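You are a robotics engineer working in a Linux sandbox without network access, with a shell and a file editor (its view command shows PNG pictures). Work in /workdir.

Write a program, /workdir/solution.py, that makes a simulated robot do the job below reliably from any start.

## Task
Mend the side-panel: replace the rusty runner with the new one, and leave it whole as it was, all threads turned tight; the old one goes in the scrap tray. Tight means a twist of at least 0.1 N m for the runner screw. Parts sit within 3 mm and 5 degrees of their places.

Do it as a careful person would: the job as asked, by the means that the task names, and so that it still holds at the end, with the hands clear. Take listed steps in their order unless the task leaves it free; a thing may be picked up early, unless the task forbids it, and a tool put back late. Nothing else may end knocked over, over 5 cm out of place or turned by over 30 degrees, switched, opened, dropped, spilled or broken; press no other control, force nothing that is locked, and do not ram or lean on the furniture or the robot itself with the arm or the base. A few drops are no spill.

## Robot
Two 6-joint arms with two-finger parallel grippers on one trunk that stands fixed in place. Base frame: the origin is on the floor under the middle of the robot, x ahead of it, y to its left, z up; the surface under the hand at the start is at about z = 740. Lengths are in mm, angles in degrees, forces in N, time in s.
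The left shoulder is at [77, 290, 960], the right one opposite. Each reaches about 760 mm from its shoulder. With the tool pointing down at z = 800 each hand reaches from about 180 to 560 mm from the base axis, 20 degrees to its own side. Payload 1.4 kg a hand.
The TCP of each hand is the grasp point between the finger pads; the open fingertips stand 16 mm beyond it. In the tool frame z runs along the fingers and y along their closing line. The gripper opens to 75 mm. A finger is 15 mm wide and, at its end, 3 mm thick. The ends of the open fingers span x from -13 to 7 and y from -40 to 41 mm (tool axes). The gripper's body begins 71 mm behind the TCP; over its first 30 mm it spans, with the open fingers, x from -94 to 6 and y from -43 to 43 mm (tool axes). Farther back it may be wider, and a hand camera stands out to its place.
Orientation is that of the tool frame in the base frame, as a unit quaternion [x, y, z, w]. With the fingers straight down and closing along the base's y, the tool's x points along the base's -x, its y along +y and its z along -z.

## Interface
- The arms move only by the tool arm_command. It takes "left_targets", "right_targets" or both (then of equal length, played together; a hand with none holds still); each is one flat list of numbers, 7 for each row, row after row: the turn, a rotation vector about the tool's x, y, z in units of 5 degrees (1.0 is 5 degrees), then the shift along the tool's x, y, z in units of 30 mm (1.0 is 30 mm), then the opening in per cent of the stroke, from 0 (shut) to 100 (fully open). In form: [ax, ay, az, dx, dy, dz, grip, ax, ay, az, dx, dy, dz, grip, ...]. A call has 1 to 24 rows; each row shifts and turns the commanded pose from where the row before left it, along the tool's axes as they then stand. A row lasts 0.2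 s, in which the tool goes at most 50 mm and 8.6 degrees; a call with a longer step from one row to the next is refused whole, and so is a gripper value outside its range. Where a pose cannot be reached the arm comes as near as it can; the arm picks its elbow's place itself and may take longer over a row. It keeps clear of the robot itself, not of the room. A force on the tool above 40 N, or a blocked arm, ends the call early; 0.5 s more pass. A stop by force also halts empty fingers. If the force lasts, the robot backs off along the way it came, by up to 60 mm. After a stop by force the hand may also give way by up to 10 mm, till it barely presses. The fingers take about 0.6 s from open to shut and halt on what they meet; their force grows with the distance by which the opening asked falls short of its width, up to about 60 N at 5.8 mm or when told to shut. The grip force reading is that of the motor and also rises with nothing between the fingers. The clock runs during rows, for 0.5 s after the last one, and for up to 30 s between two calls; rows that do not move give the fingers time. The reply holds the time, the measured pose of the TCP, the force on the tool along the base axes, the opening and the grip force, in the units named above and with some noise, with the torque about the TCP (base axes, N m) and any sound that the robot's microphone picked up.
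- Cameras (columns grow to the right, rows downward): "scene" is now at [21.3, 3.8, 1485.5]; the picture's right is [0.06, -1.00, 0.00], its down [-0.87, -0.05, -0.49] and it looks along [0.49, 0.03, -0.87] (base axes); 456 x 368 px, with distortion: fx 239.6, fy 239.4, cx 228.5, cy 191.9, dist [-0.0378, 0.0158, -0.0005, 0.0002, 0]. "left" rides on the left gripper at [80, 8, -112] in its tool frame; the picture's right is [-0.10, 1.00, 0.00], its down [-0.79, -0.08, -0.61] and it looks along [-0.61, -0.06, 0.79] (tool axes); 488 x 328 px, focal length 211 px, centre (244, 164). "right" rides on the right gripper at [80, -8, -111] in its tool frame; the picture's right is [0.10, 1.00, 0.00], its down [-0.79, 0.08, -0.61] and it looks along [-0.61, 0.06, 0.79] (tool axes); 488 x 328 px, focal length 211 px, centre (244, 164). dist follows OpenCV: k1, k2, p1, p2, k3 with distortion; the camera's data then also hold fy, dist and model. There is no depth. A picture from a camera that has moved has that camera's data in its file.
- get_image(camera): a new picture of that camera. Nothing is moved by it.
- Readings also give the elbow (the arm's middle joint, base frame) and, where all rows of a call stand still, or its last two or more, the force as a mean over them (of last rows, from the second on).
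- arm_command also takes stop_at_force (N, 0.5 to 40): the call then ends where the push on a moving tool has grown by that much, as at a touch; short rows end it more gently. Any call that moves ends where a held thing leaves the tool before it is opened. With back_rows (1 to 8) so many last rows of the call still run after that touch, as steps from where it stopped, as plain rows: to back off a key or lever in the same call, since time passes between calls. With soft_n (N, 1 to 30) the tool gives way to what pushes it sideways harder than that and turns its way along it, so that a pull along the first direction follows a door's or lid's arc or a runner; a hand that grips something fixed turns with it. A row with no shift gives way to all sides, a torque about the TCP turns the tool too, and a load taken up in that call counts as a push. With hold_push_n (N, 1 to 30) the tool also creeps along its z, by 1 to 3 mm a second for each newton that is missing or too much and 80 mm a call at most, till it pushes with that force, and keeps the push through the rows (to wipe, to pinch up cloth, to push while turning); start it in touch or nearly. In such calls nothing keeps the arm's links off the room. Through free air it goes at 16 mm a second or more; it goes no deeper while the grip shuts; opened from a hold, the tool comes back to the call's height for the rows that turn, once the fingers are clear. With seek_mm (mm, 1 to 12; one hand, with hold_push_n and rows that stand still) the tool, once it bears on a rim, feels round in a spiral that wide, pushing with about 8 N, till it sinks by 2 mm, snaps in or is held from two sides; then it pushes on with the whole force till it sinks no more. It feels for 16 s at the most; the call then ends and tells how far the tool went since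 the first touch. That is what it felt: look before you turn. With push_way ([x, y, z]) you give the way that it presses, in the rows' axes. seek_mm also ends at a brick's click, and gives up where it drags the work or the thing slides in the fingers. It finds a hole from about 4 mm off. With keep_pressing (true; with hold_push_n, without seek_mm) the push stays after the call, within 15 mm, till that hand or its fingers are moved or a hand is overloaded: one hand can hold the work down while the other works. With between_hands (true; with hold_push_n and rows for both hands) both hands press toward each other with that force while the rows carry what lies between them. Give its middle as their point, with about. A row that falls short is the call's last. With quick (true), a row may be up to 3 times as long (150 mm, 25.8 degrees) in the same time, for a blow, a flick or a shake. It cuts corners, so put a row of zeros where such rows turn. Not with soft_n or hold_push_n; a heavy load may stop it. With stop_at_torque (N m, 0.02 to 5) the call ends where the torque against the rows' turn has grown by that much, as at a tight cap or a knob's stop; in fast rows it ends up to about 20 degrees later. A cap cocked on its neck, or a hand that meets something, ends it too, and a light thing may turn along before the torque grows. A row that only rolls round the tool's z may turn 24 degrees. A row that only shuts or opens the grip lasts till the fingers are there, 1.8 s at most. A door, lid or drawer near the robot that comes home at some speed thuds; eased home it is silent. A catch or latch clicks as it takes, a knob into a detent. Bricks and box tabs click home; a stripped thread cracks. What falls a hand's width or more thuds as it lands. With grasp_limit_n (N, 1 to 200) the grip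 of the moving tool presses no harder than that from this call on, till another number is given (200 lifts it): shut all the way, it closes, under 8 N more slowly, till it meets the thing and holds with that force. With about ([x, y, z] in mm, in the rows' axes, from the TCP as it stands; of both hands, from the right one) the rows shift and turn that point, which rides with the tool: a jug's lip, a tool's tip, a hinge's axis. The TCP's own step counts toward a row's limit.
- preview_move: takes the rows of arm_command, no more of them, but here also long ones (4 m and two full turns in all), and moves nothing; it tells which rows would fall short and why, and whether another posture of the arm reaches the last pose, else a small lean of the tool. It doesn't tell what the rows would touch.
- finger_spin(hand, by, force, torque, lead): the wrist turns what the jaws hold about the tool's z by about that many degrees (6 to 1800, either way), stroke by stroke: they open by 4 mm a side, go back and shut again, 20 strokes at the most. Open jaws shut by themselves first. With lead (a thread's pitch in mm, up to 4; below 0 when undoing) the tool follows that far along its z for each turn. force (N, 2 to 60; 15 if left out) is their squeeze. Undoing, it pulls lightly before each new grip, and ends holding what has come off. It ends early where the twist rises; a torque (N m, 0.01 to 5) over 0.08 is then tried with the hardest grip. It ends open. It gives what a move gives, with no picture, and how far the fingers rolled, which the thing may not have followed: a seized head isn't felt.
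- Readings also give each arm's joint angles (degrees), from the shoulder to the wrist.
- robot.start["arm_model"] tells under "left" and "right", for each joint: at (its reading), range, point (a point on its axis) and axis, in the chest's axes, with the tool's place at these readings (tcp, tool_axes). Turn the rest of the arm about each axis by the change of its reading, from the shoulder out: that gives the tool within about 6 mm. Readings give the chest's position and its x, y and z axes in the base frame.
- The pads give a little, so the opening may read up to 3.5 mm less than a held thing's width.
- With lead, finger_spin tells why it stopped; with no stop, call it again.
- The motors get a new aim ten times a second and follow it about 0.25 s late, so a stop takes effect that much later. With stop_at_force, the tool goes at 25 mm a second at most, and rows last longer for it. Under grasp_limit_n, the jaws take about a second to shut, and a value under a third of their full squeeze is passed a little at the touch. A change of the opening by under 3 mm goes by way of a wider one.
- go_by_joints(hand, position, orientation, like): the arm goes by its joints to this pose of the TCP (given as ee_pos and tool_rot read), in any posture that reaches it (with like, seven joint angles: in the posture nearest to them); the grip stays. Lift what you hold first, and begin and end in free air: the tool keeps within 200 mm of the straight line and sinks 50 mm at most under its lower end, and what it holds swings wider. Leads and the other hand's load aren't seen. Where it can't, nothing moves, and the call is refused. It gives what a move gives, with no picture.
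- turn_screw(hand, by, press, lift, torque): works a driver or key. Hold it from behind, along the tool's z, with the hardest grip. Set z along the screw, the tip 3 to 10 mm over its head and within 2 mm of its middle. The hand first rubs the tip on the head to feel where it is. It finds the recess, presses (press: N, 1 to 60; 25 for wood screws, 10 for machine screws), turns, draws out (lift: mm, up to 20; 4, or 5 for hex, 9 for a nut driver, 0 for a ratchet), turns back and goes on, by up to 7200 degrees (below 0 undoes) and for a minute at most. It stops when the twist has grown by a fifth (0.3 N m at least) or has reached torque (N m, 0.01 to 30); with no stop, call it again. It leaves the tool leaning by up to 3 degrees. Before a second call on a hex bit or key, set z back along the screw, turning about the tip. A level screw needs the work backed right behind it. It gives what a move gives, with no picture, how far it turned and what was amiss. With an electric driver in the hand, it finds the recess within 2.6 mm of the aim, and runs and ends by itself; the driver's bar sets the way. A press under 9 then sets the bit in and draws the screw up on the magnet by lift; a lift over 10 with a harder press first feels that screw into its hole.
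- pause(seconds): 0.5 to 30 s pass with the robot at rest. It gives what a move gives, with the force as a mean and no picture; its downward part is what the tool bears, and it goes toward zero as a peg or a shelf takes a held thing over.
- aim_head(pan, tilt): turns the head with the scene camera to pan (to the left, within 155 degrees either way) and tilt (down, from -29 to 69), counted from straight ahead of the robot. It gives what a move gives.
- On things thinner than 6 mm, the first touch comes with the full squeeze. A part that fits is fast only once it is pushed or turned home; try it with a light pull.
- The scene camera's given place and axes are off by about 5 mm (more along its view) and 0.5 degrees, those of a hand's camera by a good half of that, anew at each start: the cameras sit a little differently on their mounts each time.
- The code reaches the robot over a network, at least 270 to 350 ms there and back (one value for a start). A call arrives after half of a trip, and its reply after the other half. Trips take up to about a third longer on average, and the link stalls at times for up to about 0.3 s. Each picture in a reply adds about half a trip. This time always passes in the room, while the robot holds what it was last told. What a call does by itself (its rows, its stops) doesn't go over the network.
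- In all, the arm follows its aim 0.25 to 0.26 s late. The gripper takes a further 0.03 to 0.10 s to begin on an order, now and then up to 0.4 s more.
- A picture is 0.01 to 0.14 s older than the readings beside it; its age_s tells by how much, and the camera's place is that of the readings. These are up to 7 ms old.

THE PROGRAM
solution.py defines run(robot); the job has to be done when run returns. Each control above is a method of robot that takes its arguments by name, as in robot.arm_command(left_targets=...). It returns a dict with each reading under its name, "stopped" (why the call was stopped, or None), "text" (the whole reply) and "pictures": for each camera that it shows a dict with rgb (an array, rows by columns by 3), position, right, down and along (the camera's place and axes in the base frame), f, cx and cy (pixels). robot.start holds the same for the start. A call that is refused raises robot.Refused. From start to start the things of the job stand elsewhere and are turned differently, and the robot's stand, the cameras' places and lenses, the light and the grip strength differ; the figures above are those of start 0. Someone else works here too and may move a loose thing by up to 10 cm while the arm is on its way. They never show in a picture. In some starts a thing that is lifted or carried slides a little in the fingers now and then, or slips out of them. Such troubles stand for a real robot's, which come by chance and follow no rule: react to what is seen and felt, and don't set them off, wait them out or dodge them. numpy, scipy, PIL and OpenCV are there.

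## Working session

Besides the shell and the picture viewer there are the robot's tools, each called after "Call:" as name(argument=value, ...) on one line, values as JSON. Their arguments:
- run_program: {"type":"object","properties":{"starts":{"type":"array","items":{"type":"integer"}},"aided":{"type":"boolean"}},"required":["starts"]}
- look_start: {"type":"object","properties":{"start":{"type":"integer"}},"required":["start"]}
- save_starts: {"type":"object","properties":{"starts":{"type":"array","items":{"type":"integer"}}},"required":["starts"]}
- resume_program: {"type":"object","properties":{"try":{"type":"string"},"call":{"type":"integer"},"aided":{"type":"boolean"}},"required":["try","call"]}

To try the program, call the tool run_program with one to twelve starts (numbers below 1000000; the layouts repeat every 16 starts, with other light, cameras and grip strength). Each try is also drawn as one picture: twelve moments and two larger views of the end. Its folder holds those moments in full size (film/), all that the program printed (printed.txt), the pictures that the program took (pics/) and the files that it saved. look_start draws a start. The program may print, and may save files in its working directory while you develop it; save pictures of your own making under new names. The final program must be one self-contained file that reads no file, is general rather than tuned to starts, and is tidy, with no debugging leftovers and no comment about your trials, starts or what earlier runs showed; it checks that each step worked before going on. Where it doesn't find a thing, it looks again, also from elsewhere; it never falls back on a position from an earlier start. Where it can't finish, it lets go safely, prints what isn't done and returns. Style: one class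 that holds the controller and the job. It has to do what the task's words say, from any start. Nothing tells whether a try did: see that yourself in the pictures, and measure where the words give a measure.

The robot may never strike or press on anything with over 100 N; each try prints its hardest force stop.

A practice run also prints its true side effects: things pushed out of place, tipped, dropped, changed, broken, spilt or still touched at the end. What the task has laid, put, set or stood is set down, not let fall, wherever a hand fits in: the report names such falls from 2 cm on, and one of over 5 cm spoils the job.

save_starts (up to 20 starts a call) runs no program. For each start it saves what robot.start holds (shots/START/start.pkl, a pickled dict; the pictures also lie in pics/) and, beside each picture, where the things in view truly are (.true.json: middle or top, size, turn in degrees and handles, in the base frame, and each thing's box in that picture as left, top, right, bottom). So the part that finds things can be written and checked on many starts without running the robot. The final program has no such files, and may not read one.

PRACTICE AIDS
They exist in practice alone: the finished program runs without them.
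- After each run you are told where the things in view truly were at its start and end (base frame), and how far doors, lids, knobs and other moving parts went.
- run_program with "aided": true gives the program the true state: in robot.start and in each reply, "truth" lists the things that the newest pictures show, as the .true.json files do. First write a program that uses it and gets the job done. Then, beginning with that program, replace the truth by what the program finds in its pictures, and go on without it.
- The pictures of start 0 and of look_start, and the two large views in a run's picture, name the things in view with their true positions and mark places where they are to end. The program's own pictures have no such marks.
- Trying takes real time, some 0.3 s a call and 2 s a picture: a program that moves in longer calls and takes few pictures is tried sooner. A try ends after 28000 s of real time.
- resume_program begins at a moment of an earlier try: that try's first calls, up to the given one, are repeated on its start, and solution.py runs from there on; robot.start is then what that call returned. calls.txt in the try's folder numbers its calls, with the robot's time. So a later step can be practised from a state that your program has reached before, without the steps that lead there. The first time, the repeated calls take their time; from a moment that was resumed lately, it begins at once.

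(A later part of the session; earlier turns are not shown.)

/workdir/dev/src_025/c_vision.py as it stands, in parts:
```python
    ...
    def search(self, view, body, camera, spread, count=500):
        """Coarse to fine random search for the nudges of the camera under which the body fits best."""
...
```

View /workdir/runs/025_start89/film.png

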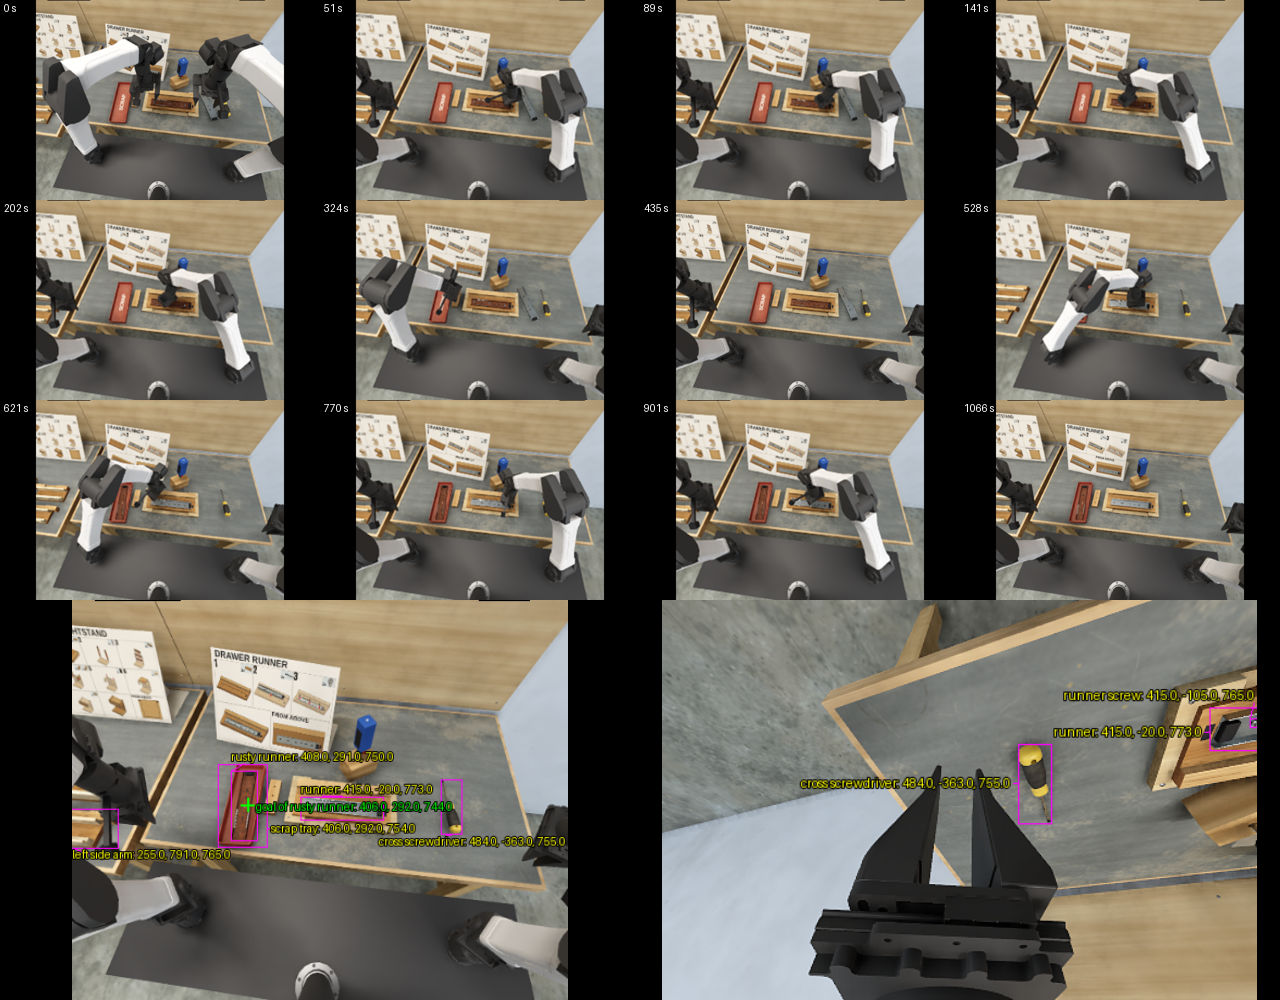

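```bash
cd /workdir; cat > dev/tq.py <<'E'
import sys,re,glob,pickle,numpy as np
for d in sorted(glob.glob(f'/workdir/runs/{sys.argv[1]}_*')):
    T=open(d+'/out.txt').read()
    for part in T.split('=== STAGE')[1:]:
        if not part.startswith(' tighten'): continue
        rows=[]
        for l in part.splitlines():
            m=re.search(r'(stroke|twist) (\S+) (\S+) (\[.*?\]) \[\(\[.*?\], (-?\d+),',l)
            if m: rows.append((m[1],float(m[2]),int(m[5]),float(m[4].strip('[]').split()[2])))
        tot=0;last=None;prev=0;seq=[]
        for k,a,y,f in rows:
            e=(a-prev) if k=='stroke' else -a
            if k=='stroke': prev=a
            if last is None: tot=e
            else: tot+=e+((last-y)-e+180)%360-180
            last=y; seq.append((k[0],round(tot),round(e),f))
        n=[i for i,s in enumerate(seq) if s[0]=='t'][0]
        print(d[-3:],part[13:18],'strokes',[s[1] for s in seq[n-2:n]],'(tool %d)'%seq[n-1][2],'twists',[s[1] for s in seq[n:]],'tool',[s[2] for s in seq[n:]],'torque',seq[-1][3],'short of peak',max(s[1] for s in seq)-seq[-1][1])
E
python3 dev/tq.py 025
```

```text
t80 first strokes [2137, 2187] (tool 51) twists [2187, 2187, 2187] tool [1, 2, 17] torque 0.16 short of peak 0
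t80 secon strokes [2191, 2203] (tool 4) twists [2214, 2217, 2233] tool [10, 2, 17] torque 0.16 short of peak 0
t80 third strokes [2163, 2223] (tool 60) twists [2224, 2224, 2224] tool [3, 2, 18] torque 0.18 short of peak 0
t81 first strokes [1990, 2189] (tool 198) twists [2188, 2188, 2193] tool [7, 1, 17] torque 0.18 short of peak 0
t81 secon strokes [2203, 2207] (tool 9) twists [2207, 2207, 2207] tool [6, 2, 18] torque 0.28 short of peak 0
t81 third strokes [2199, 2183] (tool 2) twists [2181, 2179, 2190] tool [1, 2, 18] torque 0.36 short of peak 9
t82 first strokes [2139, 2173] (tool 50) twists [2181, 2181, 2188] tool [9, 2, 18] torque 0.23 short of peak 0
t82 secon strokes [2202, 2207] (tool 41) twists [2207, 2207, 2208] tool [1, 1, 18] torque 0.16 short of peak 0
t82 third strokes [2200, 2199] (tool 6) twists [2199, 2198, 2198] tool [2, 1, 18] torque 0.17 short of peak 2
t84 first strokes [2191, 2208] (tool 28) twists [2209, 2209, 2209] tool [1, 1, 18] torque 0.05 short of peak 0
t84 secon strokes [2193, 2206] (tool 29) twists [2207, 2207, 2207] tool [1, 1, 18] torque 0.17 short of peak 0
t84 third strokes [2202, 2210] (tool 3) twists [2211, 2211, 2211] tool [1, 1, 17] torque 0.14 short of peak 0
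t87 first strokes [2109, 2191] (tool 81) twists [2191, 2191, 2191] tool [2, 2, 17] torque 0.22 short of peak 0
t87 secon strokes [2161, 2171] (tool 41) twists [2183, 2183, 2188] tool [12, 2, 18] torque 0.18 short of peak 0
t87 third strokes [2170, 2193] (tool 28) twists [2196, 2198, 2201] tool [1, 1, 18] torque 0.21 short of peak 0
t88 first strokes [2069, 2206] (tool 132) twists [2206, 2206, 2206] tool [1, 1, 18] torque 0.13 short of peak 0
t88 secon strokes [2043, 2187] (tool 88) twists [2194, 2198, 2201] tool [6, 1, 17] torque 0.27 short of peak 0
t88 third strokes [1912, 2048] (tool 134) twists [2097, 38, 38, 38, 38] tool [49, -1936, 1, 1, 17] torque 0.28 short of peak 2059
t89 first strokes [2136, 2182] (tool 49) twists [2180, 2183, 2186] tool [1, 2, 17] torque 0.15 short of peak 0
t89 secon strokes [2111, 2207] (tool 105) twists [2206, 2206, 2207] tool [3, 2, 17] torque 0.26 short of peak 0
t89 third strokes [2125, 2186] (tool 72) twists [2187, 2188, 2190] tool [1, 1, 18] torque 0.13 short of peak 0
t90 first strokes [2102, 2177] (tool 88) twists [2178, 2179, 2189] tool [2, 2, 17] torque 0.24 short of peak 0
t90 secon strokes [2082, 2181] (tool 106) twists [2185, 2186, 2192] tool [4, 2, 18] torque 0.08 short of peak 0
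t90 third strokes [2065, 2177] (tool 108) twists [2179, 2181, 2193] tool [5, 3, 17] torque 0.23 short of peak 0
t91 first strokes [2131, 2177] (tool 52) twists [2181, 2183, 2190] tool [4, 2, 18] torque 0.22 short of peak 0
t91 secon strokes [2106, 2199] (tool 79) twists [2199, 2199, 2199] tool [1, 2, 17] torque 0.23 short of peak 0
t91 third strokes [2142, 2180] (tool 46) twists [2189, 2193, 2200] tool [9, 2, 17] torque 0.3 short of peak 0
t92 first strokes [2047, 2197] (tool 144) twists [2206, 2210, 2227] tool [9, 4, 18] torque 0.22 short of peak 0
t92 secon strokes [2109, 2188] (tool 82) twists [2188, 2190, 2197] tool [2, 2, 17] torque 0.25 short of peak 0
t92 third strokes [2195, 2198] (tool 3) twists [2198, 2198, 2199] tool [1, 2, 18] torque 0.3 short of peak 0
t94 first strokes [2143, 2214] (tool 89) twists [2214, 2214, 2214] tool [9, 2, 18] torque 0.23 short of peak 0
t94 secon strokes [2202, 2214] (tool 41) twists [2214, 2214, 2214] tool [1, 1, 18] torque 0.18 short of peak 0
t94 third strokes [2174, 2210] (tool 41) twists [2211, 2211, 2211] tool [4, 2, 17] torque 0.33 short of peak 0
t95 first strokes [2183, 2182] (tool 20) twists [2179, 2181, 2191] tool [3, 6, 17] torque 0.35 short of peak 0
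t95 secon strokes [2008, 2205] (tool 195) twists [2207, 2207, 2208] tool [2, 2, 16] torque 0.29 short of peak 0
t95 third strokes [2202, 2208] (tool 23) twists [2208, 2208, 2208] tool [2, 4, 16] torque 0.21 short of peak 0
```

```bash
cd /workdir && ls src dev && wc -l src/*.py && cat src/f_screws.py
```

```text
dev:
an1.py
an10.py
an11.py
an12.py
an13.py
an14.py
an15.py
an16.py
an2.py
an3.py
an4.py
an5.py
an6.py
an7.py
an8.py
an9.py
base.py
base2.py
cal.py
det.py
det2.py
det3.py
e1.py
e10.py
e11.py
e12.py
e13.py
e14.py
e15.py
e16.py
e17.py
e18.py
e19.py
e2.py
e3.py
e4.py
e5.py
e6.py
e7.py
e8.py
e9.py
ed.py
fin.sh
find1.py
find2.py
find3.py
find4.py
fing.py
kin.py
mk.sh
off.py
pl3.py
plan1.py
plan2.py
reach.py
rect.py
replay.py
rr1.py
rs.sh
rv.py
sc1.py
sc2.py
sh1.py
src_020
src_023
src_024pre
src_025
tail.py
tq.py
track.py
v1.py
v2.py
v3.py
vutil.py
vw.py

src:
a_head.py
b_arm.py
c_vision.py
d_move.py
e_find.py
f_screws.py
g_fallen.py
h_runners.py
i_job.py
  250 src/a_head.py
  182 src/b_arm.py
  174 src/c_vision.py
  184 src/d_move.py
  126 src/e_find.py
  214 src/f_screws.py
  194 src/g_fallen.py
  166 src/h_runners.py
   61 src/i_job.py
 1551 total

    # ------------------------------------------------------------------ screws

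    def pinching(self, hand, hole, lean, turn=0, out=0.0):
        """The pose with the fingertips on the surface, either side of a hole."""
        return placed(pointing(self.bearing(hand, hole) + turn, lean), pinch_point(lean, out), hole)

    def plan_turning(self, hole):
        """The hand, its lean and the half stroke that turn the screw in a hole soonest."""
        for least, half, lean in product((8, 0), (100, 85, 70, 55, 40, 25), (14, 18, 23, 28)):
            margins = {hand: self.ease(hand, [self.pinching(hand, hole, lean, turn) for turn in (-half, 0, half)])
                       for hand in HANDS}
            if max(margins.values()) > least:
                return max(margins, key=margins.get), lean, half
        raise Failed("a screw is out of reach")

    def plan_carrying(self, holes):
        """The hand and the one lean with which it reaches all these holes; a held screw keeps its tilt."""
        plans = []
        for hand, lean in product(HANDS, range(14, 42, 3)):
            poses = [raised(self.pinching(hand, hole, lean), height) for hole in holes for height in (0, 45)]
            plans.append((min(self.ease(hand, poses), 14) - lean / 5, hand, lean))
        return max(plans)[1:]

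    def straddle(self, hand, pose, point, height=0):
        """Brings the open fingers down on either side of a screw, onto the surface or to a height over it."""
        if np.linalg.norm(apart(inv(pose) @ self.tool(hand))) > 25:
            self.go_over(hand, pose, 20)
        self.approach(hand, raised(pose, 22))
        self.look(hand)
        self.settle(hand, raised(pose, 13), point, 1.2)
        self.sink(hand, raised(pose, 13), 13 - height if height else 16)

    def has_screw(self, hand):
        return 8.2 < self.gap(hand) < 11.5

    def turn_screw(self, hole, way, turns):
        """Turns a screw with the fingertips, out (way 1) or in (-1), by so many turns; going in, till it resists."""
        hand, lean, half = self.plan_turning(hole)
        self.say("turning", hand, lean, half)
        turned, fix, ready, misses = 0.0, np.zeros(3), False, 0
        while misses < 6:
            out = self.screws[hole]
            point, first = pinch_point(lean, out), self.pinching(hand, hole, lean, -way * half, out)
            if not ready:
                self.straddle(hand, first, point)
            angle = min(2 * half, turns * 360 - turned + 15)
            stroke = [raised(self.pinching(hand, hole, lean, way * (turn - half), out), -6)
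                      for turn in np.linspace(0, angle, int(angle / 25) + 2)]
            before = self.tool(hand)
            watch = {"stop_at_torque": 0.2} if way < 0 else {}
            stopped = self.follow(hand, stroke[1:], 0, quick=True, **watch)
            done = wrap(way * yaw_of(self.tool(hand) @ inv(before)) - half) + half
            ready = self.has_screw(hand)
            if ready:
                turned += done
                self.screws[hole] = float(np.clip(out + way * done / 360, 0, TURNS))
            misses += not ready or done < 10
            self.say("stroke", round(turned), self.gap(hand), self.ft(hand)[0], self.screws_true(hole))
            if turned >= turns * 360 or (way < 0 and ready and stopped and (self.screws[hole] < 2 or done < 30)):
                self.squeeze(hand, 20)
                return
            back = stroke[:max(1, round(done / angle * (len(stroke) - 1)))][::-1]
            back = [flat(*fix * (k + 1) / len(back)) @ pose for k, pose in enumerate(back)]
            stopped = self.follow(hand, back, 20, quick=True)
            miss = carry(self.tool(hand), point) - hole
            fix[:2] -= 0.3 * np.clip(miss[:2], -5, 5)
            along = miss @ flat(0, 0, 0, yaw_of(first))[:3, 0]
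            ready = ready and not stopped and miss[2] < 1.2 + self.screws[hole] / 2 and abs(along) < 4.5
            self.say("   back", miss, round(along, 1), fix, ready)
        raise Slipped("the fingers keep losing a screw's head")

    def undo_screw(self, hole):
        try:
            self.turn_screw(hole, 1, TURNS + 0.35 - self.screws[hole])
        except Slipped:                 # one that is all but out may have toppled, and is then looked for
            if self.screws[hole] < TURNS - 1:
                raise

    def nip(self, hole):
        """Turns a screw slowly inward; if it twice resists with more than the twist asked, gives it a last nip."""
        hand, lean, half = self.plan_turning(hole)

        def twist(angle, **watch):
            pose, middle = self.tool(hand), flat(*hole)
            turns = np.arange(5, angle + 1, 5)
            stopped = self.follow(hand, [middle @ flat(0, 0, -3, -turn) @ inv(middle) @ pose for turn in turns], **watch)
            self.say("  twist", yaw_of(self.tool(hand) @ inv(pose)), self.gap(hand), self.ft(hand)[1], self.screws_true(hole))
            return (stopped or self.now[hand + "_wrist_torque"][2] > 2 * TIGHT) and self.has_screw(hand)

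        self.straddle(hand, self.pinching(hand, hole, lean, min(half, 50)), pinch_point(lean))
        self.squeeze(hand, 0)
        tight = twist(50, stop_at_torque=1.5 * TIGHT) and twist(30, stop_at_torque=1.5 * TIGHT)
        if tight:
            twist(20)
        self.squeeze(hand, 20)
        return tight

    def tighten_screw(self, hole, spare):
        """Turns a screw home till it is tight; if it isn't in its hole, it is first fetched."""
        self.move_screw(spare, hole)
        try:
            for _ in range(4):
                self.turn_screw(hole, -1, self.screws[hole] + 0.7)
                if self.nip(hole):
                    self.screws[hole] = 0.0
                    return
            raise Slipped("a screw does not come tight")
        except Slipped:
            del self.screws[hole]
            raise

    def rehearse(self, hand, pose):
        """Tries with empty fingers how the arm comes to rest over a pose, so that a screw need not hang there long.

        Gives what is known of the arm in that posture, and how its lag changes when it rises.
        """
        self.go_over(hand, pose, 20)
        for height in (22, 14, 14):
            self.approach(hand, raised(pose, height))
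            self.look(hand)
        known = self.state.copy(), self.spread.copy(), dict(self.seen_at), dict(self.rested), dict(self.lag)
        self.follow(hand, [raised(pose, height) for height in (24, 34, 44, 49)], lag=self.lag[hand])
        return known, self.trailing(hand) - self.lag[hand]

    def take_screw(self, hand, lean, hole, rising):
        """Draws a loose screw from its hole; gives the pose of its tip in the tool's frame, or None if it holds.

        The pull stays under the panel's weight; a screw that hangs on its last thread is turned meanwhile.
        """
        for _ in range(3):
            self.straddle(hand, self.pinching(hand, hole, lean), pinch_point(lean), 0.3)
            self.squeeze(hand, 0)
            if self.has_screw(hand):
                break
            self.squeeze(hand, 20)
        else:
            del self.screws[hole]
            raise Slipped("a screw is not in its hole")
        self.look(hand)
        first, middle, height = self.tool(hand), flat(*hole, self.bearing(hand, hole)), 7
        self.say("pinch", carry(first, pinch_point(lean)) - hole, self.gap(hand), self.ft(hand)[0], self.screws_true(hole), rising)
        poses = [middle @ flat(0, 0, 0, turn) @ inv(middle) @ first for turn in (15, 30, 45, 60)]
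        poses = [first, first] + [pose for pose in poses if self.ease(hand, [pose]) > 0]
        out = self.screws.pop(hole)
        self.laden.add(hand)
        for pose in poses + poses[-1:]:
            self.follow(hand, [raised(pose, height - 2), raised(pose, height)], lag=self.lag[hand] + rising)
            pull = -self.force(hand)[2]
            self.say("pulled", height, (self.tool(hand) - first)[:3, 3], self.gap(hand), self.ft(hand)[0], self.screws_true(hole))
            if self.tool(hand)[2, 3] - first[2, 3] > 3.5 and pull < 3.4:
                return inv(first) @ raised(middle, out - SHANK)
            height += np.clip(2 * (3.4 - pull), -3, 5)
        self.laden.remove(hand)
        self.screws[hole] = out
        self.follow(hand, [raised(poses[-1], down) for down in np.linspace(height, -3, 6)], lag=self.lag[hand])
        self.squeeze(hand, 20)
        return None

    def put_screw(self, hand, pose, tip, hole, pecks):
        """Feels the held screw into a hole, from just over the pose that has its tip there, and lets it go.

        Tells whether it was felt to go in.
        """
        surface, attempt = 0.4, 0
        for peck in range(pecks):
            angle, radius = 2.4 * attempt, 0.6 * np.sqrt(attempt)
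            hover = flat(radius * np.cos(angle), radius * np.sin(angle), 7.6 + surface) @ pose
            if peck % 4 == 2:
                self.look(hand)
            for _ in range(2):
                if np.linalg.norm((carry(self.tool(hand), tip) - carry(hover, tip)) * (1, 1, 0.2)) > 0.9:
                    self.approach(hand, hover)
            before = carry(self.tool(hand), tip) - hole
            self.sink(hand, hover, 17)
            depth = carry(self.tool(hand), tip)[2] - hole[2]
            self.say("peck", attempt, before, carry(self.tool(hand), tip) - hole, self.gap(hand), self.ft(hand)[0], self.screws_true(hole))
            went_in = depth < surface - 2.7
            if went_in or not self.has_screw(hand):
                break
            attempt += 1
            if depth > surface + 1.8:       # the screw has slid down in the fingers
                surface, attempt = depth, 0
        went_in = went_in and self.has_screw(hand)
        self.release(hand, 20, (10, 25))
        self.say("let go", self.screws_true(hole), self.true("runner"))
        return went_in

    def move_screw(self, source, target):
        """Takes a loose screw from the panel to the stand or back, and fetches it again if it falls."""
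        spare, near = source if source in STAND_HOLES else target, np.array(target)
        for _ in range(12):
            if target in self.screws:
                return
            if source not in self.screws:
                source = self.rescue(near, spare)
                continue
            hand, lean = self.plan_carrying([source, target])
            self.say("move", hand, lean)
            known, rising = self.rehearse(hand, self.pinching(hand, target, lean))
            try:
                tip = self.take_screw(hand, lean, source, rising)
                if tip is not None:
                    self.state, self.spread, self.seen_at, self.rested, self.lag = known
                    pose = flat(*target, self.bearing(hand, target)) @ inv(tip)
                    self.approach(hand, raised(pose, 8), [self.lifted(hand, 64), raised(pose, 64 - target[2])])
                    if self.put_screw(hand, pose, tip[:3, 3], target, 16):
                        self.screws[target] = loose_in(target)
                elif source in PANEL_HOLES:
                    self.turn_screw(source, 1, 1)
            except Slipped as slip:
                print(f"Looking for a screw: {slip}.")
            near = carry(self.tool(hand), PAD)
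        raise Failed("a screw could not be taken from its hole to the next")
```

```bash
cd /workdir && cat dev/fin.sh dev/mk.sh dev/tq.py dev/ed.py; cat dev/tail.py
```

```text
#!/bin/bash
# the clean build
cd /workdir; { cat src/[a-x]_*.py | grep -vE '^\s*self\.say\(|# DEV$'; printf '\n\ndef run(robot):\n    Mender(robot).mend()\n'; } > ${1:-solution.py}; python3 -c "exec(open('${1:-solution.py}').read())"
#!/bin/bash
cd /workdir; cat src/[a-x]_*.py dev/tail.py dev/$1.py > solution.py; python3 -c "import ast;ast.parse(open('/workdir/solution.py').read())"
import sys,re,glob,pickle,numpy as np
for d in sorted(glob.glob(f'/workdir/runs/{sys.argv[1]}_*')):
    T=open(d+'/out.txt').read()
    for part in T.split('=== STAGE')[1:]:
        if not part.startswith(' tighten'): continue
        rows=[]
        for l in part.splitlines():
            m=re.search(r'(stroke|twist) (\S+) (\S+) (\[.*?\]) \[\(\[.*?\], (-?\d+),',l)
            if m: rows.append((m[1],float(m[2]),int(m[5]),float(m[4].strip('[]').split()[2])))
        tot=0;last=None;prev=0;seq=[]
        for k,a,y,f in rows:
            e=(a-prev) if k=='stroke' else -a
            if k=='stroke': prev=a
            if last is None: tot=e
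            else: tot+=e+((last-y)-e+180)%360-180
            last=y; seq.append((k[0],round(tot),round(e),f))
        n=[i for i,s in enumerate(seq) if s[0]=='t'][0]
        print(d[-3:],part[13:18],'strokes',[s[1] for s in seq[n-2:n]],'(tool %d)'%seq[n-1][2],'twists',[s[1] for s in seq[n:]],'tool',[s[2] for s in seq[n:]],'torque',seq[-1][3],'short of peak',max(s[1] for s in seq)-seq[-1][1])
def sub(f,a,b,n=1):
    f='/workdir/src/'+f; s=open(f).read(); assert s.count(a)>=1,(f,a); open(f,'w').write(s.replace(a,b,n))
def between(f,a,b,new):
    f='/workdir/src/'+f; s=open(f).read(); i=s.index(a); j=s.index(b,i) if b else len(s); open(f,'w').write(s[:i]+new+s[j:])

import pickle, time, sys, builtins
np.set_printoptions(precision=2,suppress=True,linewidth=200)
RESUME=None
class Dev(Mender):
    def __init__(s,robot):
        s.log=[('start',robot.start)]; s.out=open('out.txt','w'); s.n=0; s.truth={}; s.views=[]; s.t0=time.time()
        s.drops=[]; s.rng=np.random.default_rng(int(robot.start['left_ee_pos'][0]*10))
        Mender.__init__(s,robot); s.note(robot.start); s.p0=s.truth.get('oak side-panel',{}).get('centre',[0,0])[:2]
    def note(s,r):
        for t in r.get('truth') or []:
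            if 'centre' in t:
                o=s.truth.get(t['name'])
                if o and 'screw' not in t['name'][-5:] and 'runner' not in t['name'] and np.abs(np.subtract(o['centre'],t['centre'])).max()>2: s.say('MOVED',t['name'],o['centre'],t['centre'])
                if o and t['name']=='runner' and not s.held and np.abs(np.subtract(o['centre'],t['centre'])).max()>8: s.say('MOVED',t['name'],o['centre'],t['centre'])
                s.truth[t['name']]=t
    def call(s,name,**k):
        if s.now['time_s']>2300: raise KeyboardInterrupt
        s.n+=1; r=Mender.call(s,name,**k); s.log.append((name,r)); s.note(r)
        if r.get('stopped'): s.say('STOPPED',r['stopped'][:110])
        for l in r.get('text','').splitlines():
            if 'sound' in l.lower() or 'heard' in l.lower(): s.say('SOUND',l[:150])
        return r
    def send(s,hand,path,**k):
        "test hook: opens the fingers after so many rows of a carry"
        if hand in s.laden and s.drops and s.drops[0] is not None:
            if len(path)>s.drops[0]:
                n=max(1,s.drops.pop(0)); s.drops.insert(0,None); g=s.gap(hand)+12
                s.laden.remove(hand); Mender.send(s,hand,path[:n]+[(p,g) for p,_ in (path[n:n+1] or path[-1:])],**k); s.laden.add(hand)
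                s.say('DROP',apart(s.tool(hand))); return Mender.send(s,hand,[(s.aim[hand],0)])
            s.drops[0]-=len(path)
        return Mender.send(s,hand,path,**k)
    def attempt(s,name,*a):
        s.say('=== STAGE',name); r=Mender.attempt(s,name,*a); s.keep(); return r
    def withdraw(s): s.say('WITHDRAW',repr(sys.exc_info()[1])); Mender.withdraw(s)
    def say(s,*a): print(f"#{s.n} t={s.now['time_s']:.0f}",*a,file=s.out,flush=True)
    def take_in(s,h,*a,**k):
        v=Mender.take_in(s,h,*a,**k); s.views.append(dict(state=s.state.copy(),n=s.n,hand=h,camera=v['camera'],tool=s.tool(h),score=v['score'],rgb=v['rgb'],gap=s.gap(h)))
        if s.loud or not v['found'] or v['score'][2]: s.say('look',h[0],'%.0f/%d w%g'%v['score'],v['found'],v['step'].round(1))
        return v
    loud=False
    def screws_true(s,near=None):
        T=[((np.array(t['centre'])-[*s.p0,740]).astype(int).tolist(),int(t['yaw']),t['tilt']) for t in s.now.get('truth') or [] if t['name']=='runner screw']
        return T if near is None else [t for t in T if np.hypot(t[0][0]-near[0],t[0][1]-near[1])<20]
    def true(s,name):
        t=[t for t in s.now.get('truth') or [] if t['name']==name and 'centre' in t]
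        return t and ((np.array(t[0]['centre'])-[*s.p0,740]).astype(int).tolist(),int(t[0]['yaw']),t[0]['tilt'])
    def keep(s):
        "snapshot of the controller for a resumed run"
        pickle.dump({k:v for k,v in s.__dict__.items() if k not in('chain','robot','log','out','views','now','t0')},open(f'keep{s.n}.pkl','wb')); s.say('KEEP')
    def load(s,f): s.__dict__.update({k:v for k,v in pickle.load(open('/workdir/runs/'+f,'rb')).items() if k!='chain'})
    def ft(s,h): return np.array(s.now[h+'_ft_force']),np.array(s.now[h+'_wrist_torque'])
def run(robot):
    if RESUME:
        first=pickle.load(open('/workdir/runs/'+RESUME.split('/')[0]+'/log.pkl','rb'))[0][1]
        robot.start.setdefault('arm_model',first['arm_model']); robot.start['pictures']=first['pictures']
    m=Dev(robot)
    if RESUME: m.load(RESUME)
    def both(*a,**k):
        builtins.print(*a,**k)
        if 'file' not in k: m.say('PRINT',*a)
    globals()['print']=both
    try: job(m)
    except (Failed,KeyboardInterrupt) as e: print('FAILED',e); m.say('FAILED',e)
    finally: pickle.dump(m.log,open('log.pkl','wb')); pickle.dump(m.views,open('views.pkl','wb')); print('real s',round(time.time()-m.t0))
def setup(m):
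    m.state[:2]=m.truth['oak side-panel']['centre'][:2]
    for h in HANDS: m.find_mount(h,m.robot.start['pictures'][h]); m.take_in(h,m.robot.start['pictures'][h])
```

```bash
cd /workdir && cat src/a_head.py src/b_arm.py
```

```text
"""Mend the side-panel: swap its rusty runner for the new one.

The screws are turned with the fingertips and wait in the screw stand meanwhile.
Places are given in the jig's frame (origin on the table under the panel's middle,
y along the panel); the hand cameras keep each arm's model true to that frame.
"""
import re
from itertools import combinations, product

import cv2
import numpy as np
from scipy.optimize import linprog
from scipy.spatial.transform import Rotation

HANDS = ("left", "right")
JOINTS = [0, 1, 3, 4, 5, 6]
PLAY = np.array([0.12, 0.12, 0.15, 0.22, 0.25, 0.3])     # degrees
DRIFT = 0.006
TABLE_Z = 740.0
BOARD = 27.3                    # heights over the table
FLOOR = BOARD + 1.3
RIM = BOARD + 1.5               # of the pocket in which a runner sits
STAND = 19.3
SEAT = np.array([-25.0, 0.0, BOARD])
SCREW_YS = (-85.0, 10.0, 105.0)
PANEL_HOLES = [(SEAT[0], y, FLOOR) for y in SCREW_YS]
STAND_HOLES = [(x, 224.9, STAND) for x in (-35.0, 0.0, 35.0)]
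SLOTS = ((55, 7.5), (-22, 3.8), (-50, 7.5))     # along a runner: middle and half length
ENDS = [(0, -120, 0), (0, 120, 0)]
SHANK = 10.6
PROUD = 4.3                     # how far a screw stands out of the stand
TURNS = 6                       # from tight to the thread's end, 1 mm each
TIGHT = 0.1                     # N m
CORNER = np.array([6.0, 0, 16])  # the fingertips' lowest corner, in the tool's frame
PAD = np.array([1.0, 0, 12])    # where the fingertips hold a fallen screw
LEANS = range(-34, 42, 5)
FINGER = np.array([[(x0, 0, z), (x1, 0, z), (x1, thick, z), (x0, thick, z)]       # three cuts through one
                   for x0, x1, thick, z in ((-5, 7, 3, 17), (-28, 9, 9, -12), (-80, 11, 25, -58))], float)
FINGER_CUTS = np.r_[np.linspace(*FINGER[:2], 9), np.linspace(*FINGER[1:], 5)[1:]]
FINGER_EDGES = np.linspace(FINGER_CUTS, np.roll(FINGER_CUTS, 1, axis=1), 4, endpoint=False).reshape(-1, 3)
HAND_CORNERS = [*product((-85, 8), (-52, 52), (-60, -100)), *product([105], (-30, 30), (-105, -135))]
HAND_BALLS = np.array([(-60, 0, -85, 60), (80, 0, -112, 35), (-43, 0, -180, 55), (0, 0, -10, 45)])
CRUISE = 75.0                   # height of the fingertips on their way

# Looks: log brightness and log red-to-blue, counted from the table's.
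TABLE, PINE, OAK, RAIL = (0, 0), (0.45, 0.35), (0.15, 0.75), (0.35, 0.55)
RUST, STEEL, BLACK, PAINT = (-0.45, 0.65), (0.3, -0.12), (-0.9, 0), (-0.55, 0.1)
SHINE = (0.4, -0.05)
MIRROR = (np.nan, -0.1)         # bare steel may show any brightness

# Stencils for the view from above. Each part is a sum of (cue, x0, x1, y0, y1, weight); the parts multiply.
GRID = np.dstack([*np.mgrid[-600:601:4, -600:601:4], np.zeros((301, 301))])
JIG_STENCIL = [[("warm", -85, 85, -172, 172, 2), ("warm", -120, 120, -200, 200, -2), ("warm", -60, 60, 208, 240, 0.3),
                ("dark", -45, -5, -125, 125, 0.4), ("dark", 5, 45, -125, 125, -0.4)]]
TRAY_STENCIL = [[("red", -50, 50, -145, 145, 2), ("red", -76, 76, -172, 172, -2)]]
DRIVER_STENCIL = [[("blue", -64, 64, -20, 20, 1.5), ("blue", -96, 96, -60, 60, -1.5)]]
RUST_STENCIL = [[("rust", -20, 20, -116, 124, 1.5), ("rust", -40, 40, -144, 152, -1.5)]]
STEEL_STENCIL = [[("edge", -24, -16, -124, 124, 1.5), ("edge", 16, 24, -124, 124, 1.5), ("edge", -40, 40, -160, 160, -3),
                  ("dark", -16, 16, -100, 124, -0.5), ("warm", -16, 16, -124, 124, -1)],
                 [("dark", -12, 12, -122, -110, 1.5), ("dark", -32, 32, -148, -84, -1.5),
                  ("light", -60, 60, -170, -130, -1)]]


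def frame(rot=None, pos=(0, 0, 0)):
    pose = np.eye(4)
    pose[:3, :3], pose[:3, 3] = np.eye(3) if rot is None else rot, pos
    return pose


def spin(degrees):
    """Rotation matrix of a rotation vector in degrees."""
    return cv2.Rodrigues(np.radians(np.asarray(degrees, float)))[0]


def flat(x, y, z=0.0, yaw=0.0):
    return frame(spin([0, 0, yaw]), (x, y, z))


def nudge(step):
    """Pose of a shift in mm and a rotation vector in degrees; apart() undoes it."""
    return frame(spin(step[3:]), step[:3])


def apart(pose):
    return np.r_[pose[:3, 3], Rotation.from_matrix(pose[:3, :3]).as_rotvec(degrees=True)]


def inv(pose):
    return frame(pose[:3, :3].T, -pose[:3, :3].T @ pose[:3, 3])


def carry(pose, points):
    return np.asarray(points, float) @ pose[:3, :3].T + pose[:3, 3]


def wrap(degrees):
    return (degrees + 180) % 360 - 180


def yaw_of(pose):
    return np.degrees(np.arctan2(pose[1, 0], pose[0, 0]))


def pointing(azimuth, lean):
    """Tool axes with the fingers down, leaning toward the azimuth, the camera behind them."""
    return spin([0, 0, azimuth]) @ spin([0, -lean, 0]) @ np.diag([-1.0, 1.0, -1.0])


def spread_of(*deviations):
    return np.diag(np.square(deviations, dtype=float))


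def placed(rot, point, at):
    """The tool's pose with these axes that brings its own point to a place."""
    return frame(rot, np.asarray(at, float) - rot @ point)


def pinch_point(lean, out=0.0):
    """The point of the tool, level with the fingertips' lowest corner, for a screw whose head is so far above."""
    angle = np.radians(lean)
    back = min(6, (1.2 + out / 2) / np.tan(angle))
    return CORNER + back * np.array([-np.cos(angle), 0, np.sin(angle)])


def raised(pose, height):
    return flat(0, 0, height) @ pose


def level(pose, height):
    return flat(*pose[:2, 3], height, yaw_of(pose))


def box(x0, x1, y0, y1, z0, z1, look, at=(0, 0, 0)):
    return np.r_[np.minimum((x0, y0, z0), (x1, y1, z1)) + at,
                 np.maximum((x0, y0, z0), (x1, y1, z1)) + at, look]


def jig_boxes():
    boxes = [box(-85, 85, -172, 172, 1, 8.8, PINE), box(-63, 63, -150, 150, 8.8, BOARD, OAK),
             box(33, 63, -150, 150, BOARD, 42, RAIL), box(-61.8, 61.8, 206.7, 243.1, 1, STAND, RAIL),
             box(-36.5, -13.5, -138.7, -129.3, BOARD, BOARD + 0.1, PAINT)]
    for end in (-1, 1):
        boxes.append(box(-85, 85, 150 * end, 172 * end, 8.8, 20.2, PINE))
        boxes += [box(63 * s, 85 * s, 110 * end, 150 * end, 8.8, 20.2, PINE) for s in (-1, 1)]
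    return boxes


def runner_boxes(look, at=(0, 0, 0)):
    """A runner about the middle of its underside, with its stop toward -y."""
    wide, high = (22.1, 10.8) if look is RUST else (22.5, 12.4)
    boxes = [box(-wide, wide, -125, 125, 0, 1.3, look, at), box(-13.4, 13.4, -123.4, -108.4, 1.3, 10, BLACK, at)]
    boxes += [box(-2.1, 2.1, y - half, y + half, 1.3, 1.4, BLACK, at) for y, half in SLOTS]
    for side in (-1, 1):
        boxes.append(box(20.9 * side, wide * side, -125, 125, 1.3, high, look, at))
        if look is RUST:
            boxes.append(box(17.5 * side, 20.8 * side, 28, 96, 8.7, 9.6, SHINE, at))
    return boxes


def runner_solids(pose):
    """The corners of a runner in short lengths."""
    return [carry(pose, [(x, y + end, z) for x in (-23, 23) for end in (0, 50) for z in (0, 13)])
            for y in range(-125, 125, 50)]


def hole_miss(pose):
    """How far a runner's holes lie from the panel's, at the most."""
    return np.linalg.norm((carry(pose, [(0, y, 0) for y in SCREW_YS]) - PANEL_HOLES)[:, :2], axis=1).max()


def screw_solids(pose):
    """Points round a screw's shank and round its head; the pose is its tip's, with z toward the head."""
    shank, head = ((1.8, -1), (2.5, 0), (2.5, SHANK)), ((5.3, SHANK), (5.3, SHANK + 3), (4, SHANK + 4.6))
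    return [carry(pose, [(r * np.cos(a), r * np.sin(a), z) for r, z in rings for a in np.arange(12) * np.pi / 6])
            for rings in (shank, head)]


def in_hole(hole, out):
    """The pose of a screw that stands so far out of a hole."""
    return flat(hole[0], hole[1], hole[2] + out - SHANK)


def loose_in(hole):
    """How far a loose screw stands out of a hole."""
    return TURNS if hole in PANEL_HOLES else PROUD


def shape(boxes, rings=(), ground=TABLE, either=False):
    """Points along the edges of boxes and of level rings (x, y, z, radius, contrast inward).

    With either, an edge may be lighter on either side.
    """
    boxes, rows = np.array(boxes), []
    for low, high in zip(boxes[:, :3], boxes[:, 3:6]):
        for axis in range(3):
            length = high[axis] - low[axis]
            if length < 4:
                continue
            mark = high[2] - low[2] < 0.5
            count = max(2, int(length / (2 if mark else 5)))
            for first in (low, high):
                for second in (high,) if mark else (low, high):
                    points = np.zeros((count, 8))
                    points[:, axis] = low[axis] + length * (np.arange(count) + 0.75) / (count + 0.5)
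                    one, other = [k for k in range(3) if k != axis]
                    points[:, one], points[:, other], points[:, 3 + axis] = first[one], second[other], 1
                    rows.append(points)
    for x, y, z, radius, *contrast in rings:
        for angle in np.arange(10) * np.pi / 5:
            c, s = np.cos(angle), np.sin(angle)
            rows.append([[x + radius * c, y + radius * s, z, -s, c, 0, *contrast]])
    rows = np.concatenate(rows)
    rows = rows[np.unique(rows[:, :6].round(1), axis=0, return_index=True)[1]]
    return {"boxes": boxes, "points": rows[:, :3], "along": rows[:, 3:6], "contrast": rows[:, 6:],
            "ground": ground, "either": either}


def fingertips(gap):
    """The outline of both fingers as a hand's camera sees it, in the tool's frame."""
    lines = [((6.4, 2.3, 14), (7.4, 5.8, -10), 1), ((7.4, 6.9, -15), (8.4, 14.1, -35), 1),
             ((-9.3, 0, 10), (-26.6, 0, -14), -1)]
    rows = []
    for side in (-1, 1):
        for *ends, sign in lines:
            start, end = (np.array(ends) + (0, gap / 2, 0)) * (1, side, 1)
            along = (end - start) / np.linalg.norm(end - start)
            rows += [[*point, *along, side * sign, 0] for point in np.linspace(start, end, 12)]
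    rows = np.array(rows)
    return {"boxes": np.array([box(0, 1, 0, 1, 900, 901, TABLE)]), "ground": TABLE, "either": False,
            "points": rows[:, :3], "along": rows[:, 3:6], "contrast": rows[:, 6:]}


LYING = frame(spin([0, -74.5, 0]), (6.7, 0, 2.4))      # a screw, from the ground under its middle
STANDING = flat(0, 0, 1.2)
JIG_BOXES = jig_boxes()
OLD = {"name": "rusty runner", "stencil": RUST_STENCIL, "slots": 0.04,
       "on table": shape(runner_boxes(RUST)), "on panel": shape(runner_boxes(RUST), ground=OAK)}
NEW = {"name": "new runner", "stencil": STEEL_STENCIL, "slots": 0.3,
       "on table": shape(runner_boxes(STEEL), either=True), "on panel": shape(runner_boxes(MIRROR), ground=OAK)}


class Failed(Exception):
    """A step did not work and cannot be made good."""


class Slipped(Failed):
    """What a hand carried has left its fingers."""


class Mender:
    def __init__(self, robot):
        self.robot = robot
        self.now = dict(robot.start)
        self.random = np.random.default_rng(1)
        self.chain = {hand: self.read_chain(robot.start["arm_model"][hand]) for hand in HANDS}
        self.aim = {hand: self.reading(hand) for hand in HANDS}
        self.grip = {hand: self.gap(hand) for hand in HANDS}
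        # Estimated: the jig's place, and each arm's joint offsets, joint play, overall bias and camera mount.
        names = ("offset", "play", "bias", "mount")
        self.part = {hand: {name: slice(4 + 24 * k + 6 * n, 10 + 24 * k + 6 * n) for n, name in enumerate(names)}
                     for k, hand in enumerate(HANDS)}
        arm = np.r_[1.0, 1.3, 1.0, 3.5, 1.8, 1.8, PLAY, 14, 8, 8, 0.7, 1.3, 1.0, 2.2, 3.0, 3.0, 0.3, 0.3, 0.3]
        self.state, self.spread = np.zeros(52), np.diag(np.r_[6.0, 6.0, 1.0, 0.5, arm, arm] ** 2)
        self.seen_at = {hand: self.joints(hand) for hand in HANDS}
        self.mount = {}
        self.on_panel = runner_boxes(RUST, SEAT)
        self.screws = {hole: 0.0 for hole in PANEL_HOLES}     # how high each stands out of its hole
        self.lag = {hand: np.zeros(6) for hand in HANDS}
        self.rested = dict(self.seen_at)     # where each arm's lag was last felt
        self.hidden = []                # solids on the jig that the fixture leaves out
        self.held = {}                  # a carried runner's pose in the tool's frame
        self.laden = set()              # the hands that carry something
        self.doubts = 0                 # pictures in a row in which the jig was not as it should be
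        self.head = self.now["head pan, tilt"]
        self.from_base = self.driver = self.tray = self.bare = None
        for hand in HANDS:
            self.find_mount(hand, robot.start["pictures"][hand])

    # ------------------------------------------------------------------ the arms' models

    def read_chain(self, model):
        chest = frame(np.array(self.now["chest axes"], float).T, self.now["chest position"])
        points, axes = carry(chest, model["point"])[JOINTS], np.array(model["axis"], float)[JOINTS] @ chest[:3, :3].T
        axes /= np.linalg.norm(axes, axis=1)[:, None]
        twists = np.zeros((6, 4, 4))
        twists[:, :3, :3], twists[:, :3, 3] = np.cross(np.eye(3), axes[:, None]), np.cross(points, axes)
        tool = frame(Rotation.from_matrix(np.array(model["tool_axes"]).T).as_matrix(), model["tcp"])
        return {"at": np.array(model["at"])[JOINTS], "range": np.array(model["range"])[JOINTS], "tool": chest @ tool,
                "shoulder": points[0], "twists": twists}

    def forward(self, hand, angles):
        """The tool's pose in the base frame, and its shift and turn for a degree of each joint."""
        chain = self.chain[hand]
        twists, turns = chain["twists"], np.radians(angles - chain["at"])[:, None, None]
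        links = np.eye(4) + np.sin(turns) * twists + (1 - np.cos(turns)) * twists @ twists
        for k in range(1, 6):
            links[k] = links[k - 1] @ links[k]
        pose, twists = links[5] @ chain["tool"], links @ twists @ np.linalg.inv(links)
        return pose, np.hstack([np.radians(twists[:, :3] @ pose[:, 3]), twists[:, (2, 0, 1), (1, 2, 0)]]).T

    def inverse(self, hand, pose, angles):
        """Joint angles for a pose in the base frame, and by how many mm they miss it."""
        low, high = self.chain[hand]["range"].T
        weight = np.array([1, 1, 1, 3.5, 3.5, 3.5])
        for _ in range(30):
            here, rates = self.forward(hand, angles)
            turn = cv2.Rodrigues(pose[:3, :3] @ here[:3, :3].T)[0][:, 0]
            miss, rates = weight * np.concatenate([pose[:3, 3] - here[:3, 3], np.degrees(turn)]), weight[:, None] * rates
            change = np.linalg.solve(rates.T @ rates + 0.03 * np.eye(6), rates.T @ miss)
            moved = np.clip(angles + change * min(1, 25 / (np.abs(change).max() + 1e-9)), low - 8, high + 8)
            if np.abs(moved - angles).max() < 0.002:
                break
            angles = moved
        return angles, np.linalg.norm(miss)

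    def reading(self, hand):
        return frame(Rotation.from_quat(self.now[hand + "_tool_rot"]).as_matrix(), self.now[hand + "_ee_pos"])

    def joints(self, hand):
        return self.inverse(hand, self.reading(hand), np.array(self.now[hand + "_joint angles"])[JOINTS])[0]

    def gap(self, hand):
        return self.now[hand + "_finger_gap"]

    def force(self, hand):
        return self.now[hand + "_ft_force"]

    def jig(self, state):
        return flat(state[0], state[1], TABLE_Z + state[2], state[3])

    def slack(self, hand, state):
        return state[self.part[hand]["offset"]] + state[self.part[hand]["play"]]

    def tool_at(self, hand, angles, state):
        """Where the tool truly is, in the jig's frame, when the joints read these angles."""
        pose, bias = self.forward(hand, angles + self.slack(hand, state))[0], state[self.part[hand]["bias"]]
        return inv(self.jig(state)) @ frame(spin(bias[3:]) @ pose[:3, :3], pose[:3, 3] + bias[:3])

    def angles_for(self, hand, pose, angles):
        """What the joints read when the tool truly has this pose in the jig's frame, and the miss in mm."""
        pose, bias = self.jig(self.state) @ pose, self.state[self.part[hand]["bias"]]
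        slack = self.slack(hand, self.state)
        angles, miss = self.inverse(hand, frame(spin(-bias[3:]) @ pose[:3, :3], pose[:3, 3] - bias[:3]), angles + slack)
        return angles - slack, miss

    def tool(self, hand):
        return self.tool_at(hand, self.joints(hand), self.state)

    def lens(self, hand, state):
        """The hand camera's pose in the tool's frame."""
        return self.mount[hand] @ nudge(state[self.part[hand]["mount"]])

    def age(self, hand):
        """The farther an arm has moved since its last picture, the less that picture tells."""
        angles, part = self.joints(hand), self.part[hand]
        way = np.abs(angles - self.seen_at[hand])
        self.seen_at[hand] = angles
        keep = np.ones(len(self.state))
        keep[part["play"]] = np.exp(-0.05 - way / 2 - way.max() / 30)
        self.state *= keep
        self.spread *= np.outer(keep, keep)
        self.spread[part["play"], part["play"]] += np.diag(PLAY ** 2 * (1 - keep[part["play"]] ** 2))
        self.spread[part["offset"], part["offset"]] += np.eye(6) * DRIFT ** 2 * way.max()

    def expect(self, predict):
        """A pose that follows from the state, and its nudge for a unit of each of the state's parts."""
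        pose = predict(self.state)
        units = 1e-3 * np.eye(len(self.state))
        return pose, 1e3 * np.array([apart(predict(self.state + unit) @ inv(pose)) for unit in units]).T

    def learn(self, predict, rates, pose, spread):
        """Takes in that the predicted pose is this one, now known within this spread."""
        before = rates @ self.spread @ rates.T
        gain = self.spread @ rates.T @ np.linalg.inv(before)
        for _ in range(4):
            self.state = self.state + gain @ apart(pose @ inv(predict(self.state)))
        self.spread = self.spread - gain @ (before - spread) @ gain.T
        self.spread = (self.spread + self.spread.T) / 2

    def fixture(self):
        """The jig, the stand and the panel with what is on them now."""
        rings = [(x, y, z + out + 2.7, 5.3, 0.3, -0.5) for (x, y, z), out in self.screws.items()]
        rings += [(*hole, 2.6, -1, -0.3) for hole in STAND_HOLES if hole not in self.screws]
        return shape(JIG_BOXES + self.on_panel, rings)

    def find_mount(self, hand, picture):
        """Learns from the open fingers' outline how the hand's camera sits."""
        view = self.prepare(picture)
        self.mount[hand] = inv(self.reading(hand)) @ view["given"]

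        def predict(state):
            return self.lens(hand, state)

        camera, rates = self.expect(predict)
        step, after, good, _ = self.fit(view, fingertips(self.gap(hand)), camera, rates @ self.spread @ rates.T)
        if good > 40:
            self.learn(predict, rates, nudge(step) @ camera, after)
        self.say("mount", hand, round(good))

    def take_in(self, hand, picture):
        """Corrects the arm's model by the jig's edges in a hand's picture; gives the view with its camera's pose."""
        view = self.prepare(picture)
        self.age(hand)
        angles, to_lens = self.joints(hand), inv(self.lens(hand, self.state))
        view = self.masked(view, [carry(to_lens, solid) for solid in self.hand_solids(self.gap(hand))])

        def predict(state):
            return self.tool_at(hand, angles, state) @ self.lens(hand, state)

        camera, rates = self.expect(predict)
        hidden = [carry(inv(camera), solid) for solid in self.hidden]
        if hand in self.held:
            hidden += runner_solids(to_lens @ self.held[hand])
        rest = self.masked(view, hidden)
        body, play, known = self.fixture(), self.part[hand]["play"], self.spread
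        for widen in (0, 0.7, 2):
            self.spread = known.copy()
            self.spread[play, play] += widen ** 2 * np.eye(6)
            step, after, good, shown = self.fit(rest, body, camera, rates @ self.spread @ rates.T)
            found = good > 25 and good > 0.42 * shown
            if found or shown < 25:
                break
        if found:
            self.learn(predict, rates, nudge(step) @ camera, after)
        else:
            self.spread = known
        self.doubts = 0 if found else self.doubts + (shown > 150)
        view["camera"] = predict(self.state)
        view["found"], view["score"] = found, (good, shown, widen)  # DEV
        view["step"] = (nudge(step) @ camera @ to_lens)[:3, 3] - (camera @ to_lens)[:3, 3]  # DEV
        return view
```

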